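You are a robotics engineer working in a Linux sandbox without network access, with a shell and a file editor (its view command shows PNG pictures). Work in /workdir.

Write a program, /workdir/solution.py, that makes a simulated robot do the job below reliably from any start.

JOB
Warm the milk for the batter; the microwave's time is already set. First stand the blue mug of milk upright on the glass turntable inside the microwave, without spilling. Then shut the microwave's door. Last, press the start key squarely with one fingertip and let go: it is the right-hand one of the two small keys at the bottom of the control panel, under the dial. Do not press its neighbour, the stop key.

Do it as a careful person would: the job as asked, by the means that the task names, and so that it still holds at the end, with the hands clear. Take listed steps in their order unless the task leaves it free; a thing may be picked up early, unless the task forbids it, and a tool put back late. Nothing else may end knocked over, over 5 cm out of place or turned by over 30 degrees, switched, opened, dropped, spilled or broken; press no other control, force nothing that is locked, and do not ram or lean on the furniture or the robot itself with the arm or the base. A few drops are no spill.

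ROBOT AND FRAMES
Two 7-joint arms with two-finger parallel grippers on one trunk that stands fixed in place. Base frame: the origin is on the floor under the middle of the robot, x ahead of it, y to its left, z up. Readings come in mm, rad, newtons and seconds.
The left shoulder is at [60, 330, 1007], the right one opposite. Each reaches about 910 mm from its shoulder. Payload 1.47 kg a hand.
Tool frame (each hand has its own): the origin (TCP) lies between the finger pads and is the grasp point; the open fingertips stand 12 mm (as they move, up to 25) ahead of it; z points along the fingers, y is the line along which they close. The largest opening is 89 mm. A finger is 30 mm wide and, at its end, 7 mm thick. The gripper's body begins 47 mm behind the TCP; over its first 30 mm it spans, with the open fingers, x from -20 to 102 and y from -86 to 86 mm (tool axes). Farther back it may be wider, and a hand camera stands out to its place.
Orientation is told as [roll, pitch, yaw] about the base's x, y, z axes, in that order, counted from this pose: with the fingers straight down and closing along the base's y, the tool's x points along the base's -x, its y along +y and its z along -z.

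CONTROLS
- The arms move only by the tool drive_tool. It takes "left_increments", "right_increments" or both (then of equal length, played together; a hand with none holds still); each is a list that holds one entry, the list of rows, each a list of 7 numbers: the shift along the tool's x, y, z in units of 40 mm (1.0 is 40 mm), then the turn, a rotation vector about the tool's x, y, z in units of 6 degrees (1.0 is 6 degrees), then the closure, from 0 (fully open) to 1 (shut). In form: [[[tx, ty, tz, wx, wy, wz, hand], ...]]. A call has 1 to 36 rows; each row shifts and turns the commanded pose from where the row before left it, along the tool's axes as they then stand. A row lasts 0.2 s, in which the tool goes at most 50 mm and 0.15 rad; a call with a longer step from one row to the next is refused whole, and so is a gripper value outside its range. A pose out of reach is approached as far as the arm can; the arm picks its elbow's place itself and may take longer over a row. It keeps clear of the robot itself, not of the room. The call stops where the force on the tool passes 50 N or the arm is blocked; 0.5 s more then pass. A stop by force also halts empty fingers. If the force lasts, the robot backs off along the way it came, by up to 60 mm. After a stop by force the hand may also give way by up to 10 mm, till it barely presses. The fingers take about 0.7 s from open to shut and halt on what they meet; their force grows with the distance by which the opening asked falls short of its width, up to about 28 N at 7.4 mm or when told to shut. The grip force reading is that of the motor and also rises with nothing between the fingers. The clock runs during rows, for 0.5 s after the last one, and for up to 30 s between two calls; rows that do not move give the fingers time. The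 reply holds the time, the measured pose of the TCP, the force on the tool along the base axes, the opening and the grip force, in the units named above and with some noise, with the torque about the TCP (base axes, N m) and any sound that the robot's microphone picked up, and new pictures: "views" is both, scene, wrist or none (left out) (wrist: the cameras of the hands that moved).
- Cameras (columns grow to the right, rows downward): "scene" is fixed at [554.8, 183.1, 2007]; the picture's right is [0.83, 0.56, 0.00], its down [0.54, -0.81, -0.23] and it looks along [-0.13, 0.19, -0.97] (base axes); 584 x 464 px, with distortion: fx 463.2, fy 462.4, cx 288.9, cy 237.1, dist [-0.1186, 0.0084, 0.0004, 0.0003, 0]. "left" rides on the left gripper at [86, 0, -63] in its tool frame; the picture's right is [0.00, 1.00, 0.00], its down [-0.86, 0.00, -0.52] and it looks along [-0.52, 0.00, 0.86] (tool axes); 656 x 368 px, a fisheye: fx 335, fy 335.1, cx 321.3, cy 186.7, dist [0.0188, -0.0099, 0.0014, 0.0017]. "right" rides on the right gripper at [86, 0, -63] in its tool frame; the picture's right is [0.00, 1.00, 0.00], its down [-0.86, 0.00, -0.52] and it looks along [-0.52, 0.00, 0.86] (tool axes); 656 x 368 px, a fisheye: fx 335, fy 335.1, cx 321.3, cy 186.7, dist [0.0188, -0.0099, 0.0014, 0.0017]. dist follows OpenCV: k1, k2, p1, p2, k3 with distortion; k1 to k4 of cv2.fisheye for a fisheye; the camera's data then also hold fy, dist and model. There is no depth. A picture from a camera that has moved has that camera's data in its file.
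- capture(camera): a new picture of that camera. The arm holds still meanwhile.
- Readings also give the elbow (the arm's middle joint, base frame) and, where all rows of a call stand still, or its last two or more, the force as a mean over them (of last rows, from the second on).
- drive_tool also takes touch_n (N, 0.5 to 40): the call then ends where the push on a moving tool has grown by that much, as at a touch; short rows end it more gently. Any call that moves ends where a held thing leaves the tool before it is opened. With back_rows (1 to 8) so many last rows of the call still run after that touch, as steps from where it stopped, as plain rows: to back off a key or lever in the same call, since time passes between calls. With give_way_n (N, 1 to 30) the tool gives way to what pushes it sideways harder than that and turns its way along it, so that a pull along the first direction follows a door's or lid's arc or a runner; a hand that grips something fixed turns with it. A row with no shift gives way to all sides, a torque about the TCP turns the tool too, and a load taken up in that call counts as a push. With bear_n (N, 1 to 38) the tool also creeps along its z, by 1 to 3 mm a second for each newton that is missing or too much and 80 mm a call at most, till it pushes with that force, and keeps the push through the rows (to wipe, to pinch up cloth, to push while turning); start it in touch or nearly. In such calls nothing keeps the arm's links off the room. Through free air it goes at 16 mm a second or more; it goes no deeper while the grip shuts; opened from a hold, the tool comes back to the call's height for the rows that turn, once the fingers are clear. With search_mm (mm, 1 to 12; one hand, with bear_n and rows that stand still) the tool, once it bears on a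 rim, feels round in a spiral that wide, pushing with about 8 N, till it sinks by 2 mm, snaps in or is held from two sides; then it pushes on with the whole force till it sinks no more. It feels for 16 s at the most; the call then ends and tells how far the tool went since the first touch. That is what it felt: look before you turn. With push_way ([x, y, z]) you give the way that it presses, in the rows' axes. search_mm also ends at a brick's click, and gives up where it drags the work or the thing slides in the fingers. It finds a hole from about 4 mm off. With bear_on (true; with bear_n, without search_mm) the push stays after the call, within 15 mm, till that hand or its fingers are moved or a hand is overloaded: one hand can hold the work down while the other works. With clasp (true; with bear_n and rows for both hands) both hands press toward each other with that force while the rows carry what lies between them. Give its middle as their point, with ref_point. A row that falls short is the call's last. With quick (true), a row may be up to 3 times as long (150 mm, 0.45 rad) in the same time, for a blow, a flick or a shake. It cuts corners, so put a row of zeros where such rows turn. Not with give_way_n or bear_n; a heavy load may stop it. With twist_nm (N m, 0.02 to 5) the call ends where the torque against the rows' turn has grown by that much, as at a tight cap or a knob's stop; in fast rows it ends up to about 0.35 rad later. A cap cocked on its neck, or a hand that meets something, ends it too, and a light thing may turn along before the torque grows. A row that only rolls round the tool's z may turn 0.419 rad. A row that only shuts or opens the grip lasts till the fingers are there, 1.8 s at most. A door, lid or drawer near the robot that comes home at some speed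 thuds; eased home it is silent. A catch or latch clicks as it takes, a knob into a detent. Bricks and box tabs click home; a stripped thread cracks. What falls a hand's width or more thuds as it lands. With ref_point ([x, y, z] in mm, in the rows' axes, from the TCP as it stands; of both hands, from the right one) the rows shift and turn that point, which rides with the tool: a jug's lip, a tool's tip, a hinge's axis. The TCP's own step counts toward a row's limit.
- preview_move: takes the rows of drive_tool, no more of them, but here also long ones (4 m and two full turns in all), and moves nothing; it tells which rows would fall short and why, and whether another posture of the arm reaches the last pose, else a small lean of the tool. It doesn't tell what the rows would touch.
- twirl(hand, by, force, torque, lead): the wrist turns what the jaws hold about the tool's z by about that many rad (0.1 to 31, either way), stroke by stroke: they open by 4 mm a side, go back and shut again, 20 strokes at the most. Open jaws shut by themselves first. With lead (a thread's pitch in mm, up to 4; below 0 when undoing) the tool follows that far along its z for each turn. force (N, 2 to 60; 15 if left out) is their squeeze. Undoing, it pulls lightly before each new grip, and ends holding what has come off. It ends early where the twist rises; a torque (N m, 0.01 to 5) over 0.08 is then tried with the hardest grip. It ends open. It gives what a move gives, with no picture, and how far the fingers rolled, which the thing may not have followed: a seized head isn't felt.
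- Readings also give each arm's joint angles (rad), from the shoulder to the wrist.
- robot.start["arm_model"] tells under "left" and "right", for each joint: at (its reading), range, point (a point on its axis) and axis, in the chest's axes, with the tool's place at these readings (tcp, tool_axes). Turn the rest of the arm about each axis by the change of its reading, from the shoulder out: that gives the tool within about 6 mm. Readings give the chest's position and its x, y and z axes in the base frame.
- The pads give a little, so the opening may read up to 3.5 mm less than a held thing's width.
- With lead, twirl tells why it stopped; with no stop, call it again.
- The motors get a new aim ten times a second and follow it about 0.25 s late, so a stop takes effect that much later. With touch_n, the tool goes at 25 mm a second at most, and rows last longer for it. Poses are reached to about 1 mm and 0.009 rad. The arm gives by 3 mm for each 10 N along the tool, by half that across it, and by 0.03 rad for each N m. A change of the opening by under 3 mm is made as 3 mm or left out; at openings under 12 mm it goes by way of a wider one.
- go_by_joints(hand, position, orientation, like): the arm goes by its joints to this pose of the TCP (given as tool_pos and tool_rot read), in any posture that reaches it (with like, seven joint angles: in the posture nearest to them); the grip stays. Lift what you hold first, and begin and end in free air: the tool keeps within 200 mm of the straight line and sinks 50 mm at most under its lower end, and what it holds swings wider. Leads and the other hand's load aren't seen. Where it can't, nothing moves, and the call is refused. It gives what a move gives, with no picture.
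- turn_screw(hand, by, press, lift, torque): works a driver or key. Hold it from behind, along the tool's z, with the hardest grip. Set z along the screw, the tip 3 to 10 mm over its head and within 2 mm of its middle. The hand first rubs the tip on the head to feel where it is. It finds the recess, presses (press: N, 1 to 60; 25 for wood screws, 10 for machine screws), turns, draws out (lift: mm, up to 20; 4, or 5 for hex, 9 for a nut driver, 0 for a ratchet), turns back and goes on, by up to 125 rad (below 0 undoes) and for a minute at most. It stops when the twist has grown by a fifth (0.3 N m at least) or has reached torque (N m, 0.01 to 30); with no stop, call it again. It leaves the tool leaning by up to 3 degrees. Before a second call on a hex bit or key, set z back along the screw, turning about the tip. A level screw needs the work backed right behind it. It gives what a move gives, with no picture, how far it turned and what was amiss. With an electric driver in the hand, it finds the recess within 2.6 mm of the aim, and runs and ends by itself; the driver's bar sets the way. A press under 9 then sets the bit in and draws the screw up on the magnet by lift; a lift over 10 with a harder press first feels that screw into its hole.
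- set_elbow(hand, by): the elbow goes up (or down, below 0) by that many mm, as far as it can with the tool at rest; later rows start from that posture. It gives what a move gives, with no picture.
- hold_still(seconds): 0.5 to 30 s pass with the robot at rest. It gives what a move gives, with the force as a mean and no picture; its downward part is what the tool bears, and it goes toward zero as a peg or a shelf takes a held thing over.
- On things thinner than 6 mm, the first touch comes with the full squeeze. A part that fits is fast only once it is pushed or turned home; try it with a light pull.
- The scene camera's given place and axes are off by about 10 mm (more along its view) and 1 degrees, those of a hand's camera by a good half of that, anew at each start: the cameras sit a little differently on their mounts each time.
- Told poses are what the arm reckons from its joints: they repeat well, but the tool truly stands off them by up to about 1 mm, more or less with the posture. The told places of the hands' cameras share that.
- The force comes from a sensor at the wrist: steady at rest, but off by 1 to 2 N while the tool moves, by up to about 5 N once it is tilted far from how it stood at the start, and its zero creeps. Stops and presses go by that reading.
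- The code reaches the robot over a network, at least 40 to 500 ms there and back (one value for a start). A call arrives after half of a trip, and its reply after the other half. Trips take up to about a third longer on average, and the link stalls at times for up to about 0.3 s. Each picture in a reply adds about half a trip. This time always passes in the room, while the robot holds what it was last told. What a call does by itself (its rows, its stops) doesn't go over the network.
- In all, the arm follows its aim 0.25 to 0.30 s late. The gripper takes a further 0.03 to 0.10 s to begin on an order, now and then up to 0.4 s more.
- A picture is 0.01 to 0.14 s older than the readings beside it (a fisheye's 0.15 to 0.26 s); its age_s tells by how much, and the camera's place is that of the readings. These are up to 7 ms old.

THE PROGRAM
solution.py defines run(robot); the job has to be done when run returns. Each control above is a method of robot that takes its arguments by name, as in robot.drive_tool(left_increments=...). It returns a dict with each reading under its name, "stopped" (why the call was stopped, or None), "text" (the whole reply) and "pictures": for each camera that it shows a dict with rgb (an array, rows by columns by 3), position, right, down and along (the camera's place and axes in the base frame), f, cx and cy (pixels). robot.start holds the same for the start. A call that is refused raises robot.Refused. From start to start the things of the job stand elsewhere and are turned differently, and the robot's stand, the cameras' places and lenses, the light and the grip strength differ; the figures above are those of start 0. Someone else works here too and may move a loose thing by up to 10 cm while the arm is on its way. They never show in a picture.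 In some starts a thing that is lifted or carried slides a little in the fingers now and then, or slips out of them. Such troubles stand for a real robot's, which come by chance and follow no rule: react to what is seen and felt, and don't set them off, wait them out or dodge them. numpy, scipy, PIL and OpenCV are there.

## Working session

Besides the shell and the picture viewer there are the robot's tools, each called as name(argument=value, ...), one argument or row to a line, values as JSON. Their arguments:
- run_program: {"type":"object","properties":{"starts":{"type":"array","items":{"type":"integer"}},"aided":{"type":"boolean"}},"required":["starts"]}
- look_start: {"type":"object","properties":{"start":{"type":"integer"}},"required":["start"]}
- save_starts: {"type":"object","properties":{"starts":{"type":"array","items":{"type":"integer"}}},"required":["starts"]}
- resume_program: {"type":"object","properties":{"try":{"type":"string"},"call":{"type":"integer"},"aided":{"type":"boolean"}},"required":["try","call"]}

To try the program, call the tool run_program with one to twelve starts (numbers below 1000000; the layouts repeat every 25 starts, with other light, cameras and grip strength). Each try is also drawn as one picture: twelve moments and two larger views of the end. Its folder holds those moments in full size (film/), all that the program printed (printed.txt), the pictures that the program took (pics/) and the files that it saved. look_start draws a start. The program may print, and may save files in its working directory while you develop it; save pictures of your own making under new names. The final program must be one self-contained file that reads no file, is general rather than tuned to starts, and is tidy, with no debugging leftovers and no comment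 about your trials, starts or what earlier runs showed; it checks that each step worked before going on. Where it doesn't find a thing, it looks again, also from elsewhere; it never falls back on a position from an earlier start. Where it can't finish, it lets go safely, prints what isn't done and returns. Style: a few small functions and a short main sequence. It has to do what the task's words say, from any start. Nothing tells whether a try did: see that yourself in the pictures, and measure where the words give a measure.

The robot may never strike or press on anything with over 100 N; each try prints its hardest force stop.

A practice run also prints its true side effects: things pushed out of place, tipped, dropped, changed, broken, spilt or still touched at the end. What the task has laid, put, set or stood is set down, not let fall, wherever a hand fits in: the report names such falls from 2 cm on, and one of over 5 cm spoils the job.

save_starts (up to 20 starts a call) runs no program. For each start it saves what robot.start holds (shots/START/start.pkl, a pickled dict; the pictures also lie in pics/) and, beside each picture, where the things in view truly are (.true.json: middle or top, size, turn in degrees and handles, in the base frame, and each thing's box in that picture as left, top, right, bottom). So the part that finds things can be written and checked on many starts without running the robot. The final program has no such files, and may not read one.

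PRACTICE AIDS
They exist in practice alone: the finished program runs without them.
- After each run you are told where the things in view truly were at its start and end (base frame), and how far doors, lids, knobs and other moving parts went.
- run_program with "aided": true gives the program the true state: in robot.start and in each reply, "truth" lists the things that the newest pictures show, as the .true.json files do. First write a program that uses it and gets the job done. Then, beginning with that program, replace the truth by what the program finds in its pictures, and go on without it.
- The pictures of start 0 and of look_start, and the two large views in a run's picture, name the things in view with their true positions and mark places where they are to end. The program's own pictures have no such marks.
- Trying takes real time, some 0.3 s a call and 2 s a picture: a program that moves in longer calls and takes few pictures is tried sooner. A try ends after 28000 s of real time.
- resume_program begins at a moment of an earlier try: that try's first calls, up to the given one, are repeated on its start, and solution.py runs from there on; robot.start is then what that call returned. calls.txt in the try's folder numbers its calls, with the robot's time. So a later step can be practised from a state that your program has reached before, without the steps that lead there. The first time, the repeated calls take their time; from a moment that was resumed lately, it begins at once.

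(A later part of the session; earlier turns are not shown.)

View /workdir/dev/z.png

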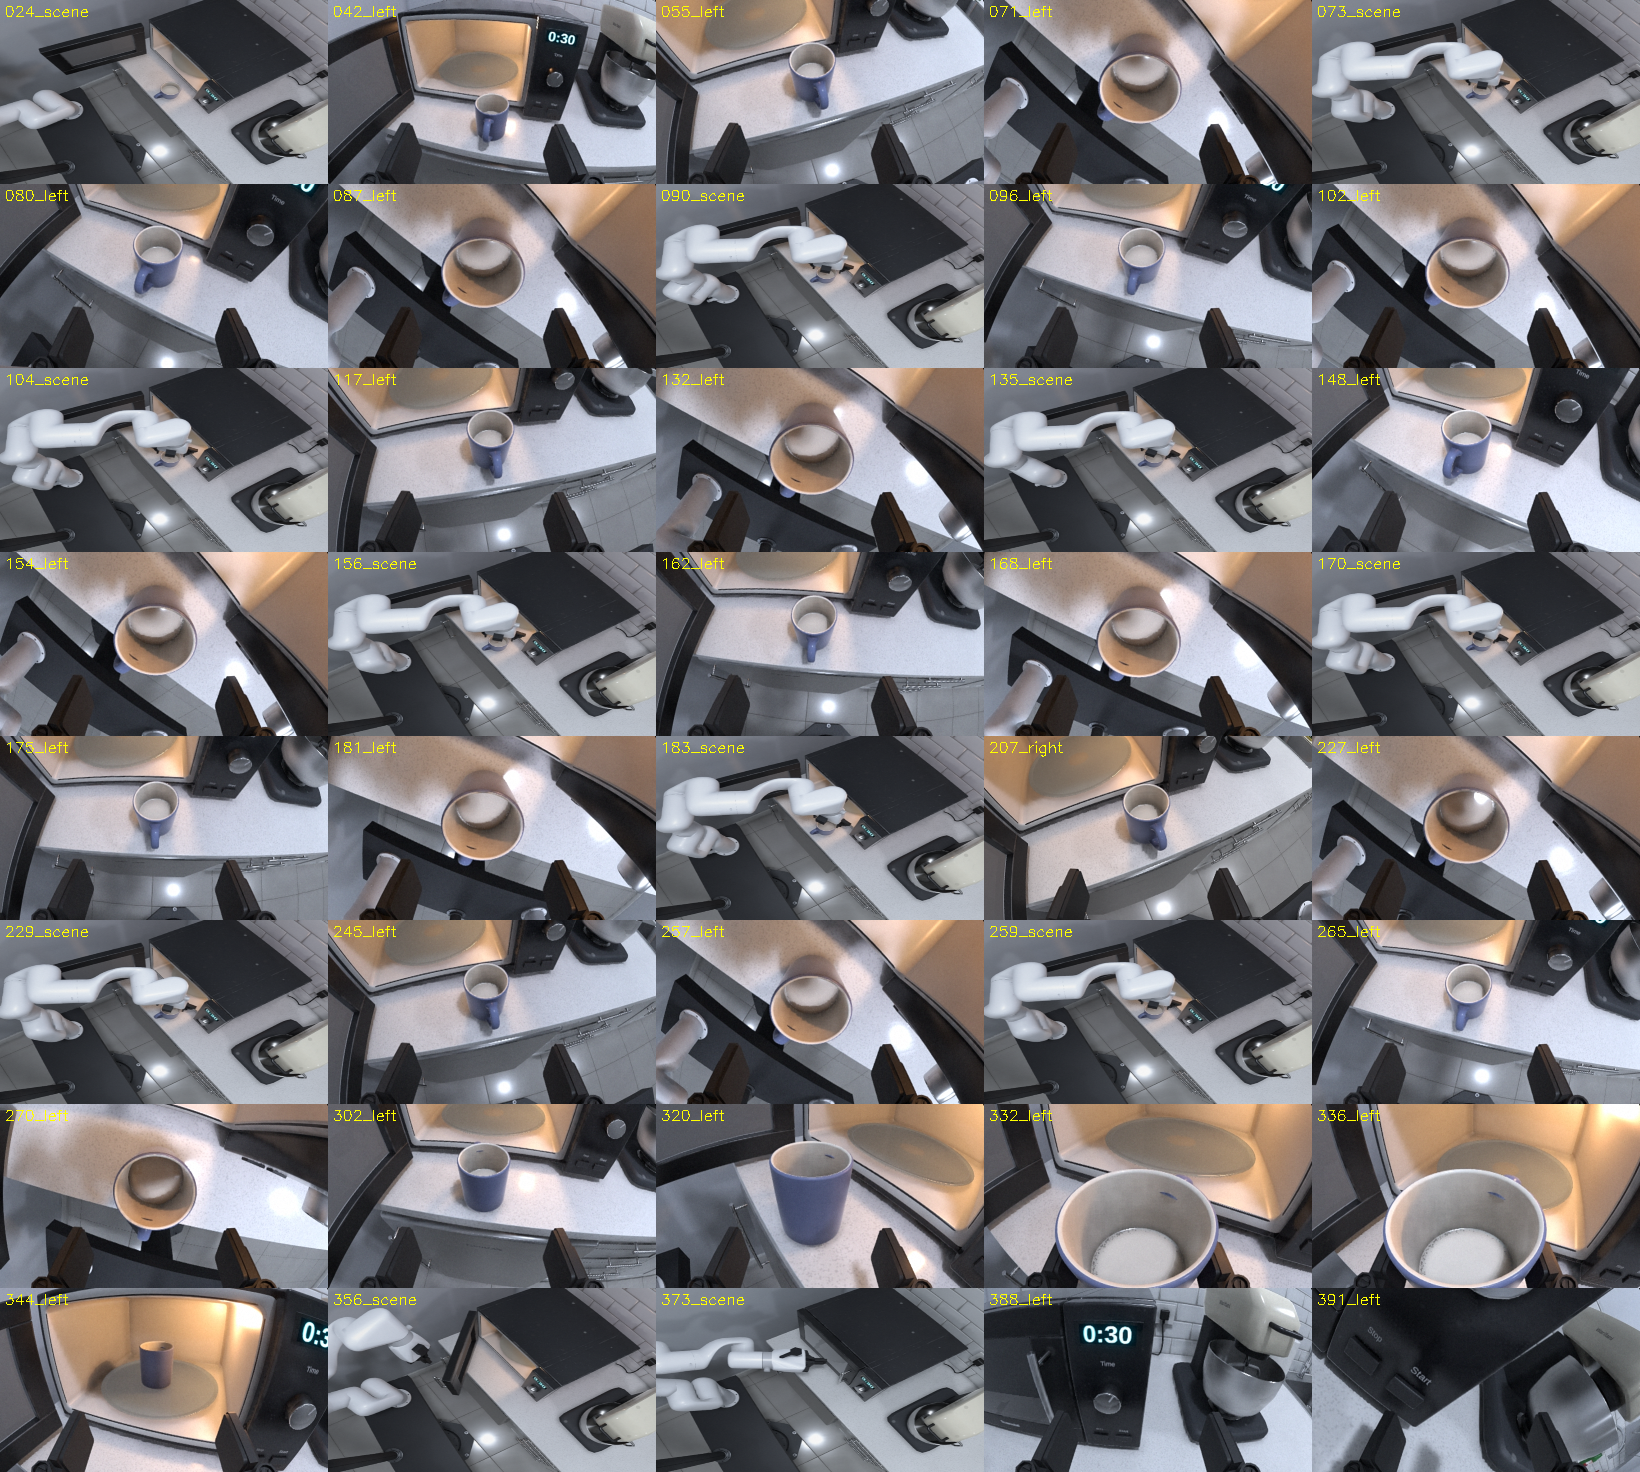

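```bash
cd /workdir && cat src/30_vision.py
```

```text
# ---------------------------------------------------------------- seeing

PLAIN, DARK, BRIGHT, WARM, UNSURE, BLUE = range(6)
BRIGHTNESS = np.array([1, 0, 2, 2, np.nan, 0])
OVEN_LOOKS = np.array([
    box((31, 385), (-485.6, 1.5), (924.5, 1197.5)),      # body
    box((1.5, 31), (-485.6, -376.5), (924.5, 1197.5)),   # control panel
    box((30.8, 31), (-376.5, -8.7), (932, 1186.6)),      # frame of the mouth
    box((30.7, 31), (-366, -23.5), (948.5, 1174.5)),     # seam inside the frame
    box((30.6, 31), (-363.5, -26), (951, 1172)),         # lit mouth
    box((COUNTER_EDGE, 440), (-1100, 20), (909.8, COUNTER_Z)),
    box((5, 450), (-1150, -590), (909, 1270)),           # mixer and paper towel
    box((-200, 450), (-2000, -1080), (909, 912)),        # sink
    box((1.5, 385), (-485.6, 1.5), (909, 910.1)),        # shadow under the oven
])
OVEN_SHADES = [DARK, DARK, BRIGHT, DARK, WARM, BRIGHT, UNSURE, UNSURE, UNSURE]
FINGER_LOOKS = np.array([box((-14.8, 14.8), side * np.array([44.9, 52.4]), (-20, 10.1)) for side in (1, -1)]
                        + [box((-20, 20), side * np.array([44, 65]), (-40, -4)) for side in (1, -1)])
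FINGER_SHADES = [DARK, DARK, UNSURE, UNSURE]
MUG_LOOKS = np.array([
    cylinder(0, 0, (0, MUG_HEIGHT - 0.5), MUG_RADIUS),
    cylinder(0, 0, (94, MUG_HEIGHT), 37.3),              # white inside
    box((39, 68), (-6, 6), (76, 86)), box((65, 76), (-6, 6), (42, 80)), box((39, 68), (-6, 6), (22, 42)),
])
MUG_SHADES = [BLUE, BRIGHT, BLUE, BLUE, BLUE]
RIM_RADIUS, RIM_HEIGHT = 38.0, 96.0
MOUNT_PLAY = {"scene": np.array([7, 7, 14, 0.012, 0.012, 0.012]),
              "left": np.array([4, 4, 9, 0.008, 0.008, 0.008]),
              "right": np.array([4, 4, 9, 0.008, 0.008, 0.008])}


def unit(vectors):
    return vectors / np.linalg.norm(vectors, axis=-1, keepdims=True)


def nudge(numbers):
    """The pose that shifts by the first three numbers and turns by the last three."""
    pose = shift(*np.moveaxis(numbers[..., :3], -1, 0))
    pose[..., :3, :3] = Rotation.from_rotvec(numbers[..., 3:]).as_matrix()
    return pose


def cast(eye, rays, solids, shades):
    """The shade of the first solid that each ray meets."""
    solids = np.moveaxis(solids.astype(np.float32)[..., None], -2, 0)
    dx, dy, dz = np.moveaxis(rays.astype(np.float32)[..., None, :, :], -1, 0)
    x, y, z = (np.float32(eye[k]) - solids[k] for k in range(3))
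    cos, sin, radius = np.cos(solids[6]), np.sin(solids[6]), solids[7]
    near, far = 0, np.inf
    with np.errstate(all="ignore"):
        for start, way, half in ((cos * x + sin * y, cos * dx + sin * dy, solids[3] + radius),
                                 (cos * y - sin * x, cos * dy - sin * dx, solids[4] + radius),
                                 (z, dz, solids[5])):
            middle, half = -start / way, half / abs(way)
            near, far = np.maximum(near, middle - half), np.minimum(far, middle + half)
        if radius.any():
            flat = dx * dx + dy * dy
            middle = -(x * dx + y * dy) / flat
            half = np.where(radius > 0, np.sqrt(radius ** 2 * flat - (x * dy - y * dx) ** 2) / flat, np.inf)
            near, far = np.maximum(near, middle - half), np.minimum(far, middle + half)
    near = np.where(near < far, near, np.inf)
    return np.where(np.isfinite(near.min(-2)), np.array(shades)[near.argmin(-2)], PLAIN)


def sample(image, pixels):
    return map_coordinates(image, [pixels[..., 1], pixels[..., 0]], order=1, cval=np.nan)


class View:
    """A picture with its camera's pose, and what of it the robot's own body leaves clear."""

    def __init__(self, camera, picture, rig, mounts):
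        self.camera, self.mounts, self.dist = camera, mounts, np.array(picture["dist"], float)
        self.fisheye = picture["model"] == "fisheye"
        self.lens = np.array([[picture["f"], 0, picture["cx"]], [0, picture["fy"], picture["cy"]], [0, 0, 1]])
        self.told = np.eye(4)
        self.told[:3] = np.column_stack([picture[key] for key in ("right", "down", "along", "position")])
        self.open_hand = rig.pose(camera) if camera in SIDE and rig.gap(camera) > OPEN_GAP - 2 else None
        red, green, blue = np.moveaxis(cv2.GaussianBlur(picture["rgb"].astype(np.float32), (0, 0), 0.8), 2, 0)
        grey = (red + green + blue) / 3
        self.grey = grey / max(np.percentile(grey, 90), 1)
        self.blue, self.warm = (tint - np.median(tint) for tint in
                                (np.log((blue + 20) / (green + 20)), np.log((red + 20) / (blue + 20))))
        self.white = np.log(self.grey + 0.15) - 2 * self.blue
        self.clear = self.clear_of_robot(rig)
        self.screens = np.zeros((0, 8))     # the door and the mug, in the oven's frame
        self.agreement = 0.0                # the share of the oven's edges that lie where they should

    @property
    def pose(self):
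        return self.told @ nudge(self.mounts[self.camera])

    def project(self, points, pose=None):
        pose = self.pose if pose is None else pose
        x, y, z = np.moveaxis((points - pose[:3, 3]) @ pose[:3, :3], -1, 0)
        k, off_axis = self.dist, np.hypot(x, y) + 1e-9
        if self.fisheye:
            angle = np.minimum(np.arctan2(off_axis, z), 1.5)
            scale = angle * np.polyval([*k[::-1], 1], angle ** 2) / off_axis
            u, v = x * scale, y * scale
        else:
            x, y = x / np.maximum(z, off_axis / 1.3), y / np.maximum(z, off_axis / 1.3)
            r2 = x * x + y * y
            scale = np.polyval([k[4], k[1], k[0], 1], r2) + 2 * k[2] * y + 2 * k[3] * x
            u, v = x * scale + k[3] * r2, y * scale + k[2] * r2
        return np.stack([u, v], -1) * np.diag(self.lens)[:2] + self.lens[:2, 2]

    def rays(self, pixels):
        undistort = cv2.fisheye.undistortPoints if self.fisheye else cv2.undistortPoints
        flat = undistort(pixels.reshape(-1, 1, 2).astype(float), self.lens, self.dist)[:, 0]
        return unit(np.c_[flat, np.ones(len(flat))]) @ self.pose[:3, :3].T

    def grid(self, spacing):
        rows, columns = self.grey.shape
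        return np.stack(np.meshgrid(np.arange(spacing / 2, columns - 1, spacing),
                                    np.arange(spacing / 2, rows - 1, spacing)), -1)

    def clear_of_robot(self, rig):
        pixels, eye = self.grid(4), self.pose[:3, 3]
        rays = self.rays(pixels)
        clear = cast(eye, rays, TRUNK, [DARK] * len(TRUNK)) == PLAIN
        for hand in SIDE:
            centres, radii = arm_balls(hand, rig.q[hand], rig.gap(hand))
            distances = np.linalg.norm(centres - eye, axis=1)
            sines = (radii + 6 + distances / 60) / distances
            seen = sines < 0.8
            clear &= (rays @ unit(centres - eye)[seen].T < np.sqrt(1 - sines[seen] ** 2)).all(1)
        return cv2.resize(np.float32(clear).reshape(pixels.shape[:2]), self.grey.shape[::-1])

    def evidence(self, spacing):
        """Rays through clear pixels, and how much each pixel speaks for each shade."""
        pixels = self.grid(spacing).reshape(-1, 2)
        pixels = pixels[sample(self.clear, pixels) > 0.5]
        grey, warm = sample(self.grey, pixels), sample(self.warm, pixels)
        ramp = lambda values, levels: np.interp(values, levels[::2], levels[1::2])
        table = np.zeros((len(BRIGHTNESS), len(pixels)))
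        table[DARK] = ramp(grey, (0.3, 1, 0.55, -1.5))
        table[BRIGHT] = ramp(grey, (0.35, -1.5, 0.7, 0.7))
        table[WARM] = np.minimum(ramp(warm, (0.05, -1, 0.3, 3)), ramp(grey, (0.2, -1.5, 0.45, 3)))
        return self.rays(pixels), table * spacing ** 2 / self.grey.size


def best_fit(score, guesses, spread, rounds=9):
    """The row of numbers with the highest score, sought ever closer round the best guesses."""
    for scale in 0.62 ** np.arange(rounds):
        scores = np.concatenate([score(some) for some in np.array_split(guesses, len(guesses) // 30 + 1)])
        best = guesses[np.argsort(-scores)[:12]]
        guesses = np.repeat(best, 14, 0)
        guesses = np.vstack([best, guesses + scale * RNG.normal(0, spread, guesses.shape)])
    return best[0], scores.max()


def oven_scorer(views, spacing):
    """A function that tells how well ovens with their doors at given angles match the views."""
    evidence = [(view.pose[:3, 3], *view.evidence(spacing)) for view in views]

    def score(ovens, doors):
        solids = joined(placed(OVEN_LOOKS, ovens), placed(DOOR[:1], door_pose(ovens, doors)))
        return sum(table[cast(eye, rays, solids, OVEN_SHADES + [DARK]), np.arange(len(rays))].sum(-1)
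                   for eye, rays, table in evidence)

    return score


def search_oven(views):
    """The oven's pose and its door's angle, roughly, wherever it faces the robot."""
    score = oven_scorer(views, 18)
    ovens = lambda rows: upright(rows[..., 0], rows[..., 1], 0, rows[..., 2]) @ shift(-100, 240)
    guesses = RNG.uniform((300, -900, -1.4, 1.2), (1100, 900, 1.4, 1.9), (5000, 4))
    row, _ = best_fit(lambda rows: score(ovens(rows), rows[:, 3]), guesses, (40, 40, 0.12, 0.15))
    return ovens(row), row[3]


def door_angle(views, oven, expected):
    """How far the door stands open; where the views leave a doubt, the expected angle decides."""
    angles = rad(np.arange(0, 125, 0.5))
    score = oven_scorer(views, 6)
    scores = np.concatenate([score(oven, some) for some in np.array_split(angles, 25)])
    return angles[(scores - 0.03 * np.minimum(abs(angles - expected), 0.3)).argmax()]


def box_edges(solids, spacing):
    """Points along the edges of unturned boxes, and the edges' directions."""
    points, ways = [], []
    for solid in solids:
        for way, a, b in (np.roll(np.eye(3), k, 1) for k in range(3)):
            length = solid[3:6] @ way
            along = np.arange(spacing / 2 - length, length - spacing / 2, spacing)[:, None] * way
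            points += [solid[:3] + solid[3:6] * corner + along for corner in (a + b, a - b, b - a, -a - b)]
            ways += [np.tile(way, (4 * len(along), 1))]
    return np.vstack(points), np.vstack(ways)


def match_edges(view, frame, edges, solids, shades, reach, masked):
    """The edges' points that part two shades, where the view has them, their normals and search ranges."""
    points, ways = edges
    pose = np.linalg.inv(frame) @ view.pose
    sight = points - pose[:3, 3]
    aside = 0.1 * unit(np.cross(ways, sight))
    before, beyond = (BRIGHTNESS[cast(pose[:3, 3], sight + side * aside, solids, shades)] for side in (-1, 1))
    pixels = view.project(points, pose)
    in_view = sample(view.clear, pixels) > (0.99 if masked else -1)
    usable = np.flatnonzero((abs(beyond - before) > 0) & in_view)
    usable = usable[np.unique(pixels[usable] // 7, axis=0, return_index=True)[1]]
    points, pixels = points[usable], pixels[usable]
    along = unit(view.project(points + ways[usable], pose) - pixels)
    brighter = view.project(points + aside[usable] * np.sign(beyond - before)[usable, None], pose) - pixels
    normals = unit(brighter - along * (brighter * along).sum(1, keepdims=True))
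    ranges = np.clip(reach * view.lens[0, 0] / np.linalg.norm(sight[usable], axis=1), 2 + reach / 5, 30)
    shares = np.linspace(-1, 1, 61)
    tried = pixels[:, None] + shares[:, None] * (ranges[:, None] * normals)[:, None]
    rises = np.nan_to_num(np.mean([sample(view.grey, tried + (k * along + normals)[:, None])
                                   - sample(view.grey, tried + (k * along - normals)[:, None])
                                   for k in (-2, 0, 2)], 0))
    found = tried[np.arange(len(tried)), (rises * (1 - 0.5 * shares ** 2)).argmax(1)]
    found[rises.max(1) < 0.03] = np.nan
    return points, found, normals, ranges


OVEN_EDGES, FINGER_EDGES = box_edges(OVEN_LOOKS[[0, 1, 2, 4, 5]], 4), box_edges(FINGER_LOOKS[:2], 1.5)


def match_fingers(view, reach):
    return match_edges(view, view.open_hand, FINGER_EDGES, FINGER_LOOKS, FINGER_SHADES, reach, False)


def seat_camera(views):
    """Shift a hand camera's mount to where the open fingers stand out best in its views."""
    view, grey = views[-1], np.mean([view.grey for view in views], 0)
    points, _, normals, _ = match_fingers(view, 1)
    points, place = apply(view.open_hand, points), view.mounts[view.camera][:3]

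    def score(offsets):
        pixels = view.project(points - (offsets @ view.pose[:3, :3].T)[:, None])
        rises = [sample(grey, pixels + k * normals) - sample(grey, pixels - k * normals) for k in (1.5, 4)]
        return np.clip(np.nan_to_num(rises), -0.1, 0.1).mean((0, 2))

    place += best_fit(score, RNG.normal(-place, MOUNT_PLAY[view.camera][:3], (3000, 3)), (1, 1, 2), 4)[0]


def fit_oven(views, oven, mounts, reaches):
    """Fit the oven's pose and the cameras' mounts to edges, sought within ever fewer mm.

    Also tells for each view what share of the oven's edges lie where they should.
    """
    play = np.concatenate([MOUNT_PLAY[camera] for camera in mounts])
    moved = lambda numbers: oven @ upright(numbers[0], numbers[1], 0, numbers[2] / 300)

    def misses(numbers):
        mounts.update(zip(mounts, (numbers[3:] * play).reshape(-1, 6)))
        return [((view.project(apply(moved(numbers) if frame is None else frame, points)) - found)
                 * normals).sum(1) / ranges for view, frame, points, found, normals, ranges in matches]

    def costs(numbers):
        ratios = np.nan_to_num(np.concatenate(misses(numbers))) / 0.3
        return np.r_[0.4 * np.sign(ratios) * np.sqrt(np.log1p(ratios ** 2)), numbers[:3] / 200, numbers[3:]]

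    with_fingers = [view for view in views if view.open_hand is not None]
    for camera in sorted({view.camera for view in with_fingers}):
        seat_camera([view for view in with_fingers if view.camera == camera])
    for reach in reaches:
        matches = [(view, None, *match_edges(view, oven, OVEN_EDGES, joined(OVEN_LOOKS, view.screens),
                                             OVEN_SHADES + [UNSURE] * len(view.screens), reach, True))
                   for view in views]
        matches += [(view, view.open_hand, *match_fingers(view, min(reach / 2, 3))) for view in with_fingers]
        start = np.r_[0, 0, 0, np.concatenate(list(mounts.values())) / play]
        numbers = least_squares(costs, start, max_nfev=8).x
        shares = [(abs(some) < 0.6).sum() / max(len(some), 15) for some in misses(numbers)[:len(views)]]
        oven = moved(numbers)
    return oven, shares


def screens(oven, door, mug):
    """The door and the mug in the oven's frame, grown by as much as they may be misjudged."""
    solids = [placed(DOOR, door_pose(np.eye(4), door)) + [0, 0, 0, 8, 8, 4, 0, 0]]
    if mug is not None:
        solids.append(placed(np.array([cylinder(0, 0, (0, MUG_HEIGHT + 8), 60)]), np.linalg.inv(oven) @ mug))
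    return joined(*solids)


def blue_match(view, mugs, spacing, under_lamp=False):
    """How well the blue in a view agrees with mugs at these poses, from -1 to 1."""
    eye = view.pose[:3, 3]
    middles = mugs[:, :3, 3] + [0, 0, MUG_HEIGHT / 2]
    across = unit(np.cross(middles - eye, view.pose[:3, 1]))
    down = unit(np.cross(middles - eye, across))
    a, b = np.mgrid[-90:90:spacing, -90:90:spacing].reshape(2, -1, 1)
    near = np.hypot(a, b)[:, 0] < 90
    points = middles[:, None] + a[near] * across[:, None] + b[near] * down[:, None]
    pixels = view.project(points)
    clear = sample(view.clear, pixels) > 0.5
    seen = np.clip(np.nan_to_num(sample(view.blue, pixels)), -1 if under_lamp else 0.02, 0.2)
    expected = cast(eye, points - eye, placed(MUG_LOOKS, mugs), MUG_SHADES) == BLUE
    count = clear.sum(1, keepdims=True) + 1
    seen, expected = (clear * (values - (clear * values).sum(1, keepdims=True) / count)
                      for values in (seen, expected))
    spread = np.sqrt(((seen ** 2).mean(1) + 0.0004) * ((expected ** 2).mean(1) + 0.02))
    return (seen * expected).mean(1) / spread


def rim_match(view, mugs, width):
    """How clearly the white rims of mugs at these poses stand out in a view, from -1 to 1."""
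    angles = np.linspace(0, 2 * np.pi, 60, endpoint=False)
    circle = np.c_[np.cos(angles), np.sin(angles), 0 * angles]
    rims = mugs @ shift(z=RIM_HEIGHT)
    inner, outer = (sample(view.white, view.project(apply(rims, circle * (RIM_RADIUS + side * width))))
                    for side in (-1, 1))
    return np.clip(np.nan_to_num(inner - outer) / 0.4, -1, 1).mean(1)


def refine_mug(view, mug, under_lamp=False):
    """The best place of a standing mug near a guess, and its match, up to 2."""
    mugs = lambda rows: mug @ shift(*rows.T)
    width = np.linalg.norm(view.pose[:3, 3] - mug[:3, 3]) / 250
    score = lambda rows: blue_match(view, mugs(rows), 4, under_lamp) + rim_match(view, mugs(rows), width)
    row, match = best_fit(score, RNG.normal(0, 7, (200, 2)), 3, 5)
    return mugs(row), match


def search_mug(view, oven, under_lamp):
    """The pose of the mug on the counter, or else in the oven, and its match, up to 2."""
    floor = TURNTABLE[2] if under_lamp else COUNTER_Z
    low, high = ((30, -345), (345, -45)) if under_lamp else ((COUNTER_EDGE, -1300), (120, 20))
    mugs = lambda rows: oven @ upright(rows[..., 0], rows[..., 1], floor, rows[..., 2])
    spots = RNG.uniform(low, high, (4000, 2))
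    pixels = view.project(apply(oven, np.c_[spots, floor + RNG.uniform(30, 90, len(spots))]))
    blueness = np.nan_to_num(sample(view.blue, pixels), nan=-1) - (sample(view.clear, pixels) < 0.5)
    spots = np.repeat(spots[np.argsort(-blueness)[:100]], 25, 0)
    guesses = np.c_[RNG.normal(spots, 30), RNG.uniform(-np.pi, np.pi, len(spots))]
    row, _ = best_fit(lambda rows: blue_match(view, mugs(rows), 9, under_lamp), guesses, (14, 14, 1.2), 5)
    turned = refine_mug(view, mugs(row), under_lamp)[0] @ turn("z", rad(np.arange(0, 360, 2)))
    return refine_mug(view, turned[blue_match(view, turned, 3, under_lamp).argmax()], under_lamp)


def slide_of(view, mug, tool):
    """How far a held mug's rim has sunk and how far it has tilted from a pose, and the rim's match."""
    grip = upright(*(mug[:3, 3] + [0, 0, RIM_HEIGHT]), yaw_of(tool @ turn("z", np.pi / 2)))
    mugs = lambda rows: grip @ shift(*rows[:, :3].T) @ turn("x", rows[:, 3]) @ shift(z=-RIM_HEIGHT)
    guesses = RNG.uniform((-4, -12, -30, -0.3), (4, 12, 8, 0.3), (9000, 4))
    row, _ = best_fit(lambda rows: rim_match(view, mugs(rows), 1.2), guesses, (2, 2, 3, 0.06), 4)
    row, match = best_fit(lambda rows: rim_match(view, mugs(rows), 0.6), row[None], (1, 1, 1, 0.02), 6)
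    return -row[2], abs(row[3]), match


def display_patch(view, oven):
    """The clock on the control panel, seen head on and scaled to unit length."""
    y, z = np.mgrid[-470:-392:1.0, 1135:1170:1.0].reshape(2, -1)
    patch = np.nan_to_num(sample(view.grey, view.project(apply(oven, np.c_[1.5 + 0 * y, y, z]))))
    return (patch - patch.mean()) / (np.linalg.norm(patch - patch.mean()) + 1e-9)
```

```bash
cd /workdir && cat dev/trace.py dev/build.sh dev/ed.py dev/brief.sh; cp solution.py dev/solution_run016.py
```

```text
import pickle, time, traceback
np.set_printoptions(precision=1,suppress=True,linewidth=170)
LOG=[]; OUT=[]; TRUTH={}; NOW=[0]
def say(*a): OUT.append('%d %.0fs '%(len(LOG)-1,NOW[0])+' '.join(str(x) for x in a))
class Spy:
    def __init__(s,r): s.r=r; s.start=r.start; s.Refused=r.Refused; s.take(r.start); LOG.append(('start','',{},r.start))
    def take(s,rep):
        for t in rep.get('truth',[]): TRUTH[t['name']]=t
        NOW[0]=rep.get('t',NOW[0])
    def __getattr__(s,n):
        def f(**k):
            try: rep=getattr(s.r,n)(**k)
            except s.Refused as e: say('REFUSED',n,str(e)[:150]); raise
            s.take(rep); LOG.append((n,'',k,rep))
            if 't' in rep and n!='capture':
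                extra=[l[:90] for l in rep['text'].split('\n') if not l.startswith(('left_','right_','chest','t:','right joints allow','left joints allow','stops so far','hardest press')) and 'as much as was asked' not in l]
                if extra: say(n[:5],extra)
            return rep
        return f
def oven_err(w):
    if 'microwave start button' not in TRUTH or 'microwave door' not in TRUTH: return ''
    p=np.array(TRUTH['microwave door']['pivot'][:2]); d=np.array(TRUTH['microwave start button']['centre'][:2])-p
    d=np.linalg.inv(upright(*p,0,np.arctan2(d[1],d[0])-np.arctan2(-453.4,-1.2)))@w.oven
    return np.r_[(apply(d,np.array([[0,-240,0.]]))[0]-[0,-240,0])[:2],np.degrees(yaw_of(d))]
def mug_err(w):
    if 'mug' not in TRUTH or w.mug is None: return None if w.mug is None else (np.linalg.inv(w.oven)@w.mug)[:3,3]
    m=TRUTH['mug']; t=upright(m['centre'][0],m['centre'][1],m['foot_top_z'][0],rad(m['yaw']))@shift(-19)
    return np.r_[(w.mug-t)[:3,3],np.degrees(wrap(yaw_of(w.mug)-yaw_of(t)))]
def traced(name,tell):
    f=globals()[name]
    def g(*a,**k):
        r=f(*a,**k); t=tell(r,*a)
        if t is not None: say(name,*t)
        return r
    globals()[name]=g
traced('find_oven',lambda w,rig:(oven_err(w),'door %.1f'%np.degrees(w.door)))
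traced('see',lambda v,rig,w,c:(c,'%.2f'%v.agreement,oven_err(w)))
traced('search_mug',lambda r,*a:('%.2f'%r[1],))
traced('guess_mug',lambda r,w,v:(r,mug_err(w)))
traced('inspect_mug',lambda r,rig,w:(r,mug_err(w)))
traced('choose',lambda p,*a:('None',) if p is None else None)
traced('still_fits',lambda r,*a:None if r else ('NO',))
traced('plan_carry',lambda r,w,k:(r[0].hand,'%.2f'%r[0].cost,{k:round(float(v[0]),2) for k,v in r[1].items() if k in('pitch','roll','heading','last_heading','x','y','depth')}))
traced('aim_at_mug',lambda r,rig,w,*a:(r is not None,mug_err(w)))
traced('slide_of',lambda r,*a:('%.1f %.1f %.2f'%(r[0],np.degrees(r[1]),r[2]),))
traced('carry',lambda r,rig,w,h,p,m,e:(r,'gap',rig.gap(h),'load %.1f'%(-rig.reading[h+'_contact_force'][2]-e)))
traced('set_down',lambda r,rig,w,h,m:('z %.1f'%((rig.pose(h)@m)[2,3]),))
traced('push_home',lambda r,rig,w,h,s:(r,'%.1f'%distance(rig.pose(h),s)))
traced('push_door',lambda r,rig,w,a:(r,'%.0f -> %.1f'%(np.degrees(a),np.degrees(w.door))))
PATCH=[]
traced('display_patch',lambda r,*a:(PATCH.append(r),('%.3f'%(PATCH[-1]@PATCH[-2]),) if len(PATCH)%2==0 else None)[1])
traced('press_key',lambda r,*a:(r,))
_travel=Rig.travel
def travel(s,w,h,goal):
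    n=len(LOG); r=_travel(s,w,h,goal); d=abs(s.q[h]-goal).max()
    if not r or d>.3 or len(LOG)-n>20: say('travel',h,r,'dq %.2f'%d,'calls',len(LOG)-n)
    return r
Rig.travel=travel
_run=run
def run(robot):
    t=time.process_time()
    try: _run(Spy(robot))
    except Exception: traceback.print_exc(); say('CRASH',traceback.format_exc()[-600:]); print(OUT[-1])
    finally:
        say('end cpu %.0f'%(time.process_time()-t))
        pickle.dump(LOG,open('log.pkl','wb')); open('trace.txt','w').write('\n'.join(OUT)+'\n')
#!/bin/bash
# build.sh [extra files]: concatenates src into dev/sol.py and solution.py
cd /workdir; cat src/*.py > dev/sol.py; cat dev/sol.py "$@" > solution.py
def sub(path,a,b,n=1):
    path='/workdir/'+path; s=open(path).read(); assert s.count(a)>=1,(path,a); open(path,'w').write(s.replace(a,b) if n==0 else s.replace(a,b,n))
def between(path,a,b,new):
    path='/workdir/'+path; s=open(path).read(); i=s.index(a); j=s.index(b,i) if b else len(s); open(path,'w').write(s[:i]+new+s[j:])
M,P,V,R,N='src/10_model.py','src/20_plan.py','src/30_vision.py','src/40_rig.py','src/50_main.py'
#!/bin/bash
for d in "$@"; do echo -n "== ${d##*start}: "; grep -v " see \|search_mug\|choose None\|find_oven\|end cpu\|heard: click'\]" $d/trace.txt | sed "s/'//g; s/  */ /g; s/ {pitch: \([0-9.]*\).*}/ p\1/" | cut -d' ' -f3- | tail -n +2 | grep -v "inspect_mug True\|aim_at_mug True\|press_key True" | tr '\n' ';' | cut -c1-1100; echo; done
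```

```bash
cd /workdir && cat runs/016_start2010/pics/071_left.json | head -c 1200; echo; ls dev; cat src/40_rig.py; grep -h aim_at_mug runs/01[345]*/trace.txt | awk '{print $4}' | sort | uniq -c
```

```text
{"position": [560.5, 245.9, 1139.7], "right": [0.7738, -0.6335, 0.0004], "down": [-0.5417, -0.6612, 0.519], "along": [-0.3284, -0.4018, -0.8548], "f": 335.0, "cx": 321.3, "cy": 186.7, "fy": 335.1, "dist": [0.0188, -0.0099, 0.0014, 0.0017], "model": "fisheye", "age_s": 0.237}
a.txt
aided1.py
b.txt
base0.py
brief.sh
build.sh
common.py
dims.pkl
e1.py
ed.py
fitdims.py
hops.npy
kin0.py
logs.py
m0.png
m18.png
m9.png
mont.py
montage.py
o1.txt
o2.txt
o3.txt
offline.py
probe1.py
probe2.py
sol.py
solution_run016.py
spy.py
t1.py
t10.py
t11.py
t12.py
t13.py
t14.py
t15.py
t16.py
t2.py
t3.py
t4.py
t5.py
t6.py
t7.py
t8.py
t9.py
trace.py
v1.py
v10.py
v11.py
v12.py
v13.py
v14.py
v15.py
v16.py
v17.py
v2.py
v3.py
v4.py
v5.py
v6.py
v7.py
v8.py
v9.py
vt.py
z.png
z11.png
z15.png
z21.png
z9.png
za.png
zb.png
zc.png
zd.png
zt0.png
zt1.png
zt2.png
zt7.png


# ---------------------------------------------------------------- moving

FINGERS_DOWN = np.diag([-1.0, 1.0, -1.0])


def rows_along(poses, step, closure):
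    """Lists of drive_tool rows through the poses; each list starts and ends gently."""
    moves = np.linalg.inv(poses[:-1]) @ poses[1:]
    twists = Rotation.from_matrix(moves[:, :3, :3]).as_rotvec()
    lengths = np.maximum(np.linalg.norm(moves[:, :3, 3], axis=1), 320 * np.linalg.norm(twists, axis=1))
    marks = np.r_[0, np.cumsum(lengths + 1e-6)]
    calls = int(np.ceil(marks[-1] / step / 32))
    count = int(np.ceil(marks[-1] / step / calls)) + 4
    speeds = np.minimum(np.minimum(np.arange(count), np.arange(count)[::-1]) + 1, 3)
    shares = np.r_[0, np.cumsum(speeds)] / speeds.sum()
    for call in range(calls):
        at = np.interp((call + shares) / calls * marks[-1], marks, np.arange(len(marks)))
        leg = np.minimum(at.astype(int), len(moves) - 1)
        stops = poses[leg] @ nudge(np.c_[moves[leg, :3, 3], twists[leg]] * (at - leg)[:, None])
        hops = np.linalg.inv(stops[:-1]) @ stops[1:]
        turns = Rotation.from_matrix(hops[:, :3, :3]).as_rotvec(degrees=True)
        yield np.c_[hops[:, :3, 3] / 40, turns / 6, np.full(count, closure)].tolist()


def distance(pose, other):
    return np.linalg.norm(pose[..., :3, 3] - other[..., :3, 3], axis=-1)


class Rig:
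    """The robot with its latest readings."""

    def __init__(self, robot):
        self.robot, self.reading, self.clicks = robot, robot.start, 0
        self.closure = {hand: 0.0 for hand in SIDE}
        self.q = {hand: np.array(robot.start[f"{hand}_joint angles"]) for hand in SIDE}

    def note(self, reply):
        self.reading = reply
        self.q.update({hand: np.array(reply[f"{hand}_joint angles"]) for hand in SIDE})
        sounds = [line for line in reply["text"].splitlines() if line.startswith("heard")]
        self.clicks += any("click" in sound for sound in sounds)
        return reply

    def pose(self, hand):
        pose = shift(*self.reading[f"{hand}_tool_pos"])
        pose[:3, :3] = Rotation.from_euler("xyz", self.reading[f"{hand}_tool_rot"]).as_matrix() @ FINGERS_DOWN
        return pose

    def gap(self, hand):
        return self.reading[f"{hand}_finger_gap"]

    def settle(self):
        self.note(self.robot.hold_still(seconds=0.5))

    def load(self, hand):
        """The downward force on a tool at rest."""
        self.settle()
        return -self.reading[f"{hand}_contact_force"][2]

    def picture(self, camera):
        self.settle()
        return self.robot.capture(camera=camera)["pictures"][camera]

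    def drive(self, hand, poses, step=14.0, **options):
        """Move the tool through the poses at so many mm a row; tell why it stopped early, or None."""
        poses = np.concatenate([self.pose(hand)[None], np.reshape(poses, (-1, 4, 4))])
        for rows in rows_along(poses, step, self.closure[hand]):
            reply = self.note(self.robot.drive_tool(**{f"{hand}_increments": [rows]}, **options))
            if reply["stopped"]:
                return reply["stopped"]
        return None

    def retrace(self, hand, poses, **options):
        """Go back to the first of the poses from wherever along them the tool stands."""
        return self.drive(hand, poses[distance(poses, self.pose(hand)).argmin()::-1], **options)

    def grip(self, hand, closure):
        if closure != self.closure[hand]:
            self.closure[hand] = closure
            self.note(self.robot.drive_tool(**{f"{hand}_increments": [[[0.0] * 6 + [closure]] * 4]}))

    def hop(self, hand, q, slack):
        """Go to a posture nearby: drive the tool there, then swing the elbow into its place."""
        poses = tool_at(hand, np.linspace(self.q[hand], q, 8))
        stopped = self.drive(hand, poses[1:], 40)
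        if not stopped and abs(q - self.q[hand]).max() > slack:
            angles = Rotation.from_matrix(poses[-1, :3, :3] @ FINGERS_DOWN).as_euler("xyz")
            with suppress(self.robot.Refused):
                stopped = self.note(self.robot.go_by_joints(
                    hand=hand, position=poses[-1, :3, 3].tolist(), orientation=angles.tolist(),
                    like=q.tolist()))["stopped"]
        if stopped:
            self.retrace(hand, poses, touch_n=10)
            raise Failed(f"the {hand} arm met something ({stopped})")
        links = link_poses(hand, np.array([q, self.q[hand]]))
        return distance(*links).max() < 45 and abs(q - self.q[hand]).max() < 1

    def travel(self, world, hand, goal):
        """Take an empty hand through free air to a posture; tell whether the tool got there."""
        for _ in range(3):
            route = find_route(world, hand, goal, self.gap(hand))
            if route is None:
                break
            hops = [q for a, b in zip(route, route[1:])
                    for q in np.linspace(a, b, int(abs(b - a).max() / 0.6) + 2)[1:]]
            if all(self.hop(hand, q, 0.15) for q in hops[:-1]) and self.hop(hand, goal, 0.05):
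                break
        return distance(self.pose(hand), tool_at(hand, goal)) < 15

    def rest(self, world, hand):
        there = distance(self.pose(hand), tool_at(hand, world.rest[hand])) < 15
        if not there and not self.travel(world, hand, world.rest[hand]):
            raise Failed(f"the {hand} arm found no way to its rest")

    def begin(self, world, plan, closure=0.0):
        """Rest the other arm and bring the plan's hand to its first pose; tell whether that worked."""
        if plan is None:
            return False
        self.rest(world, OTHER[plan.hand])
        self.grip(plan.hand, closure)
        return self.travel(world, plan.hand, plan.start)
      4 False
     39 True
```

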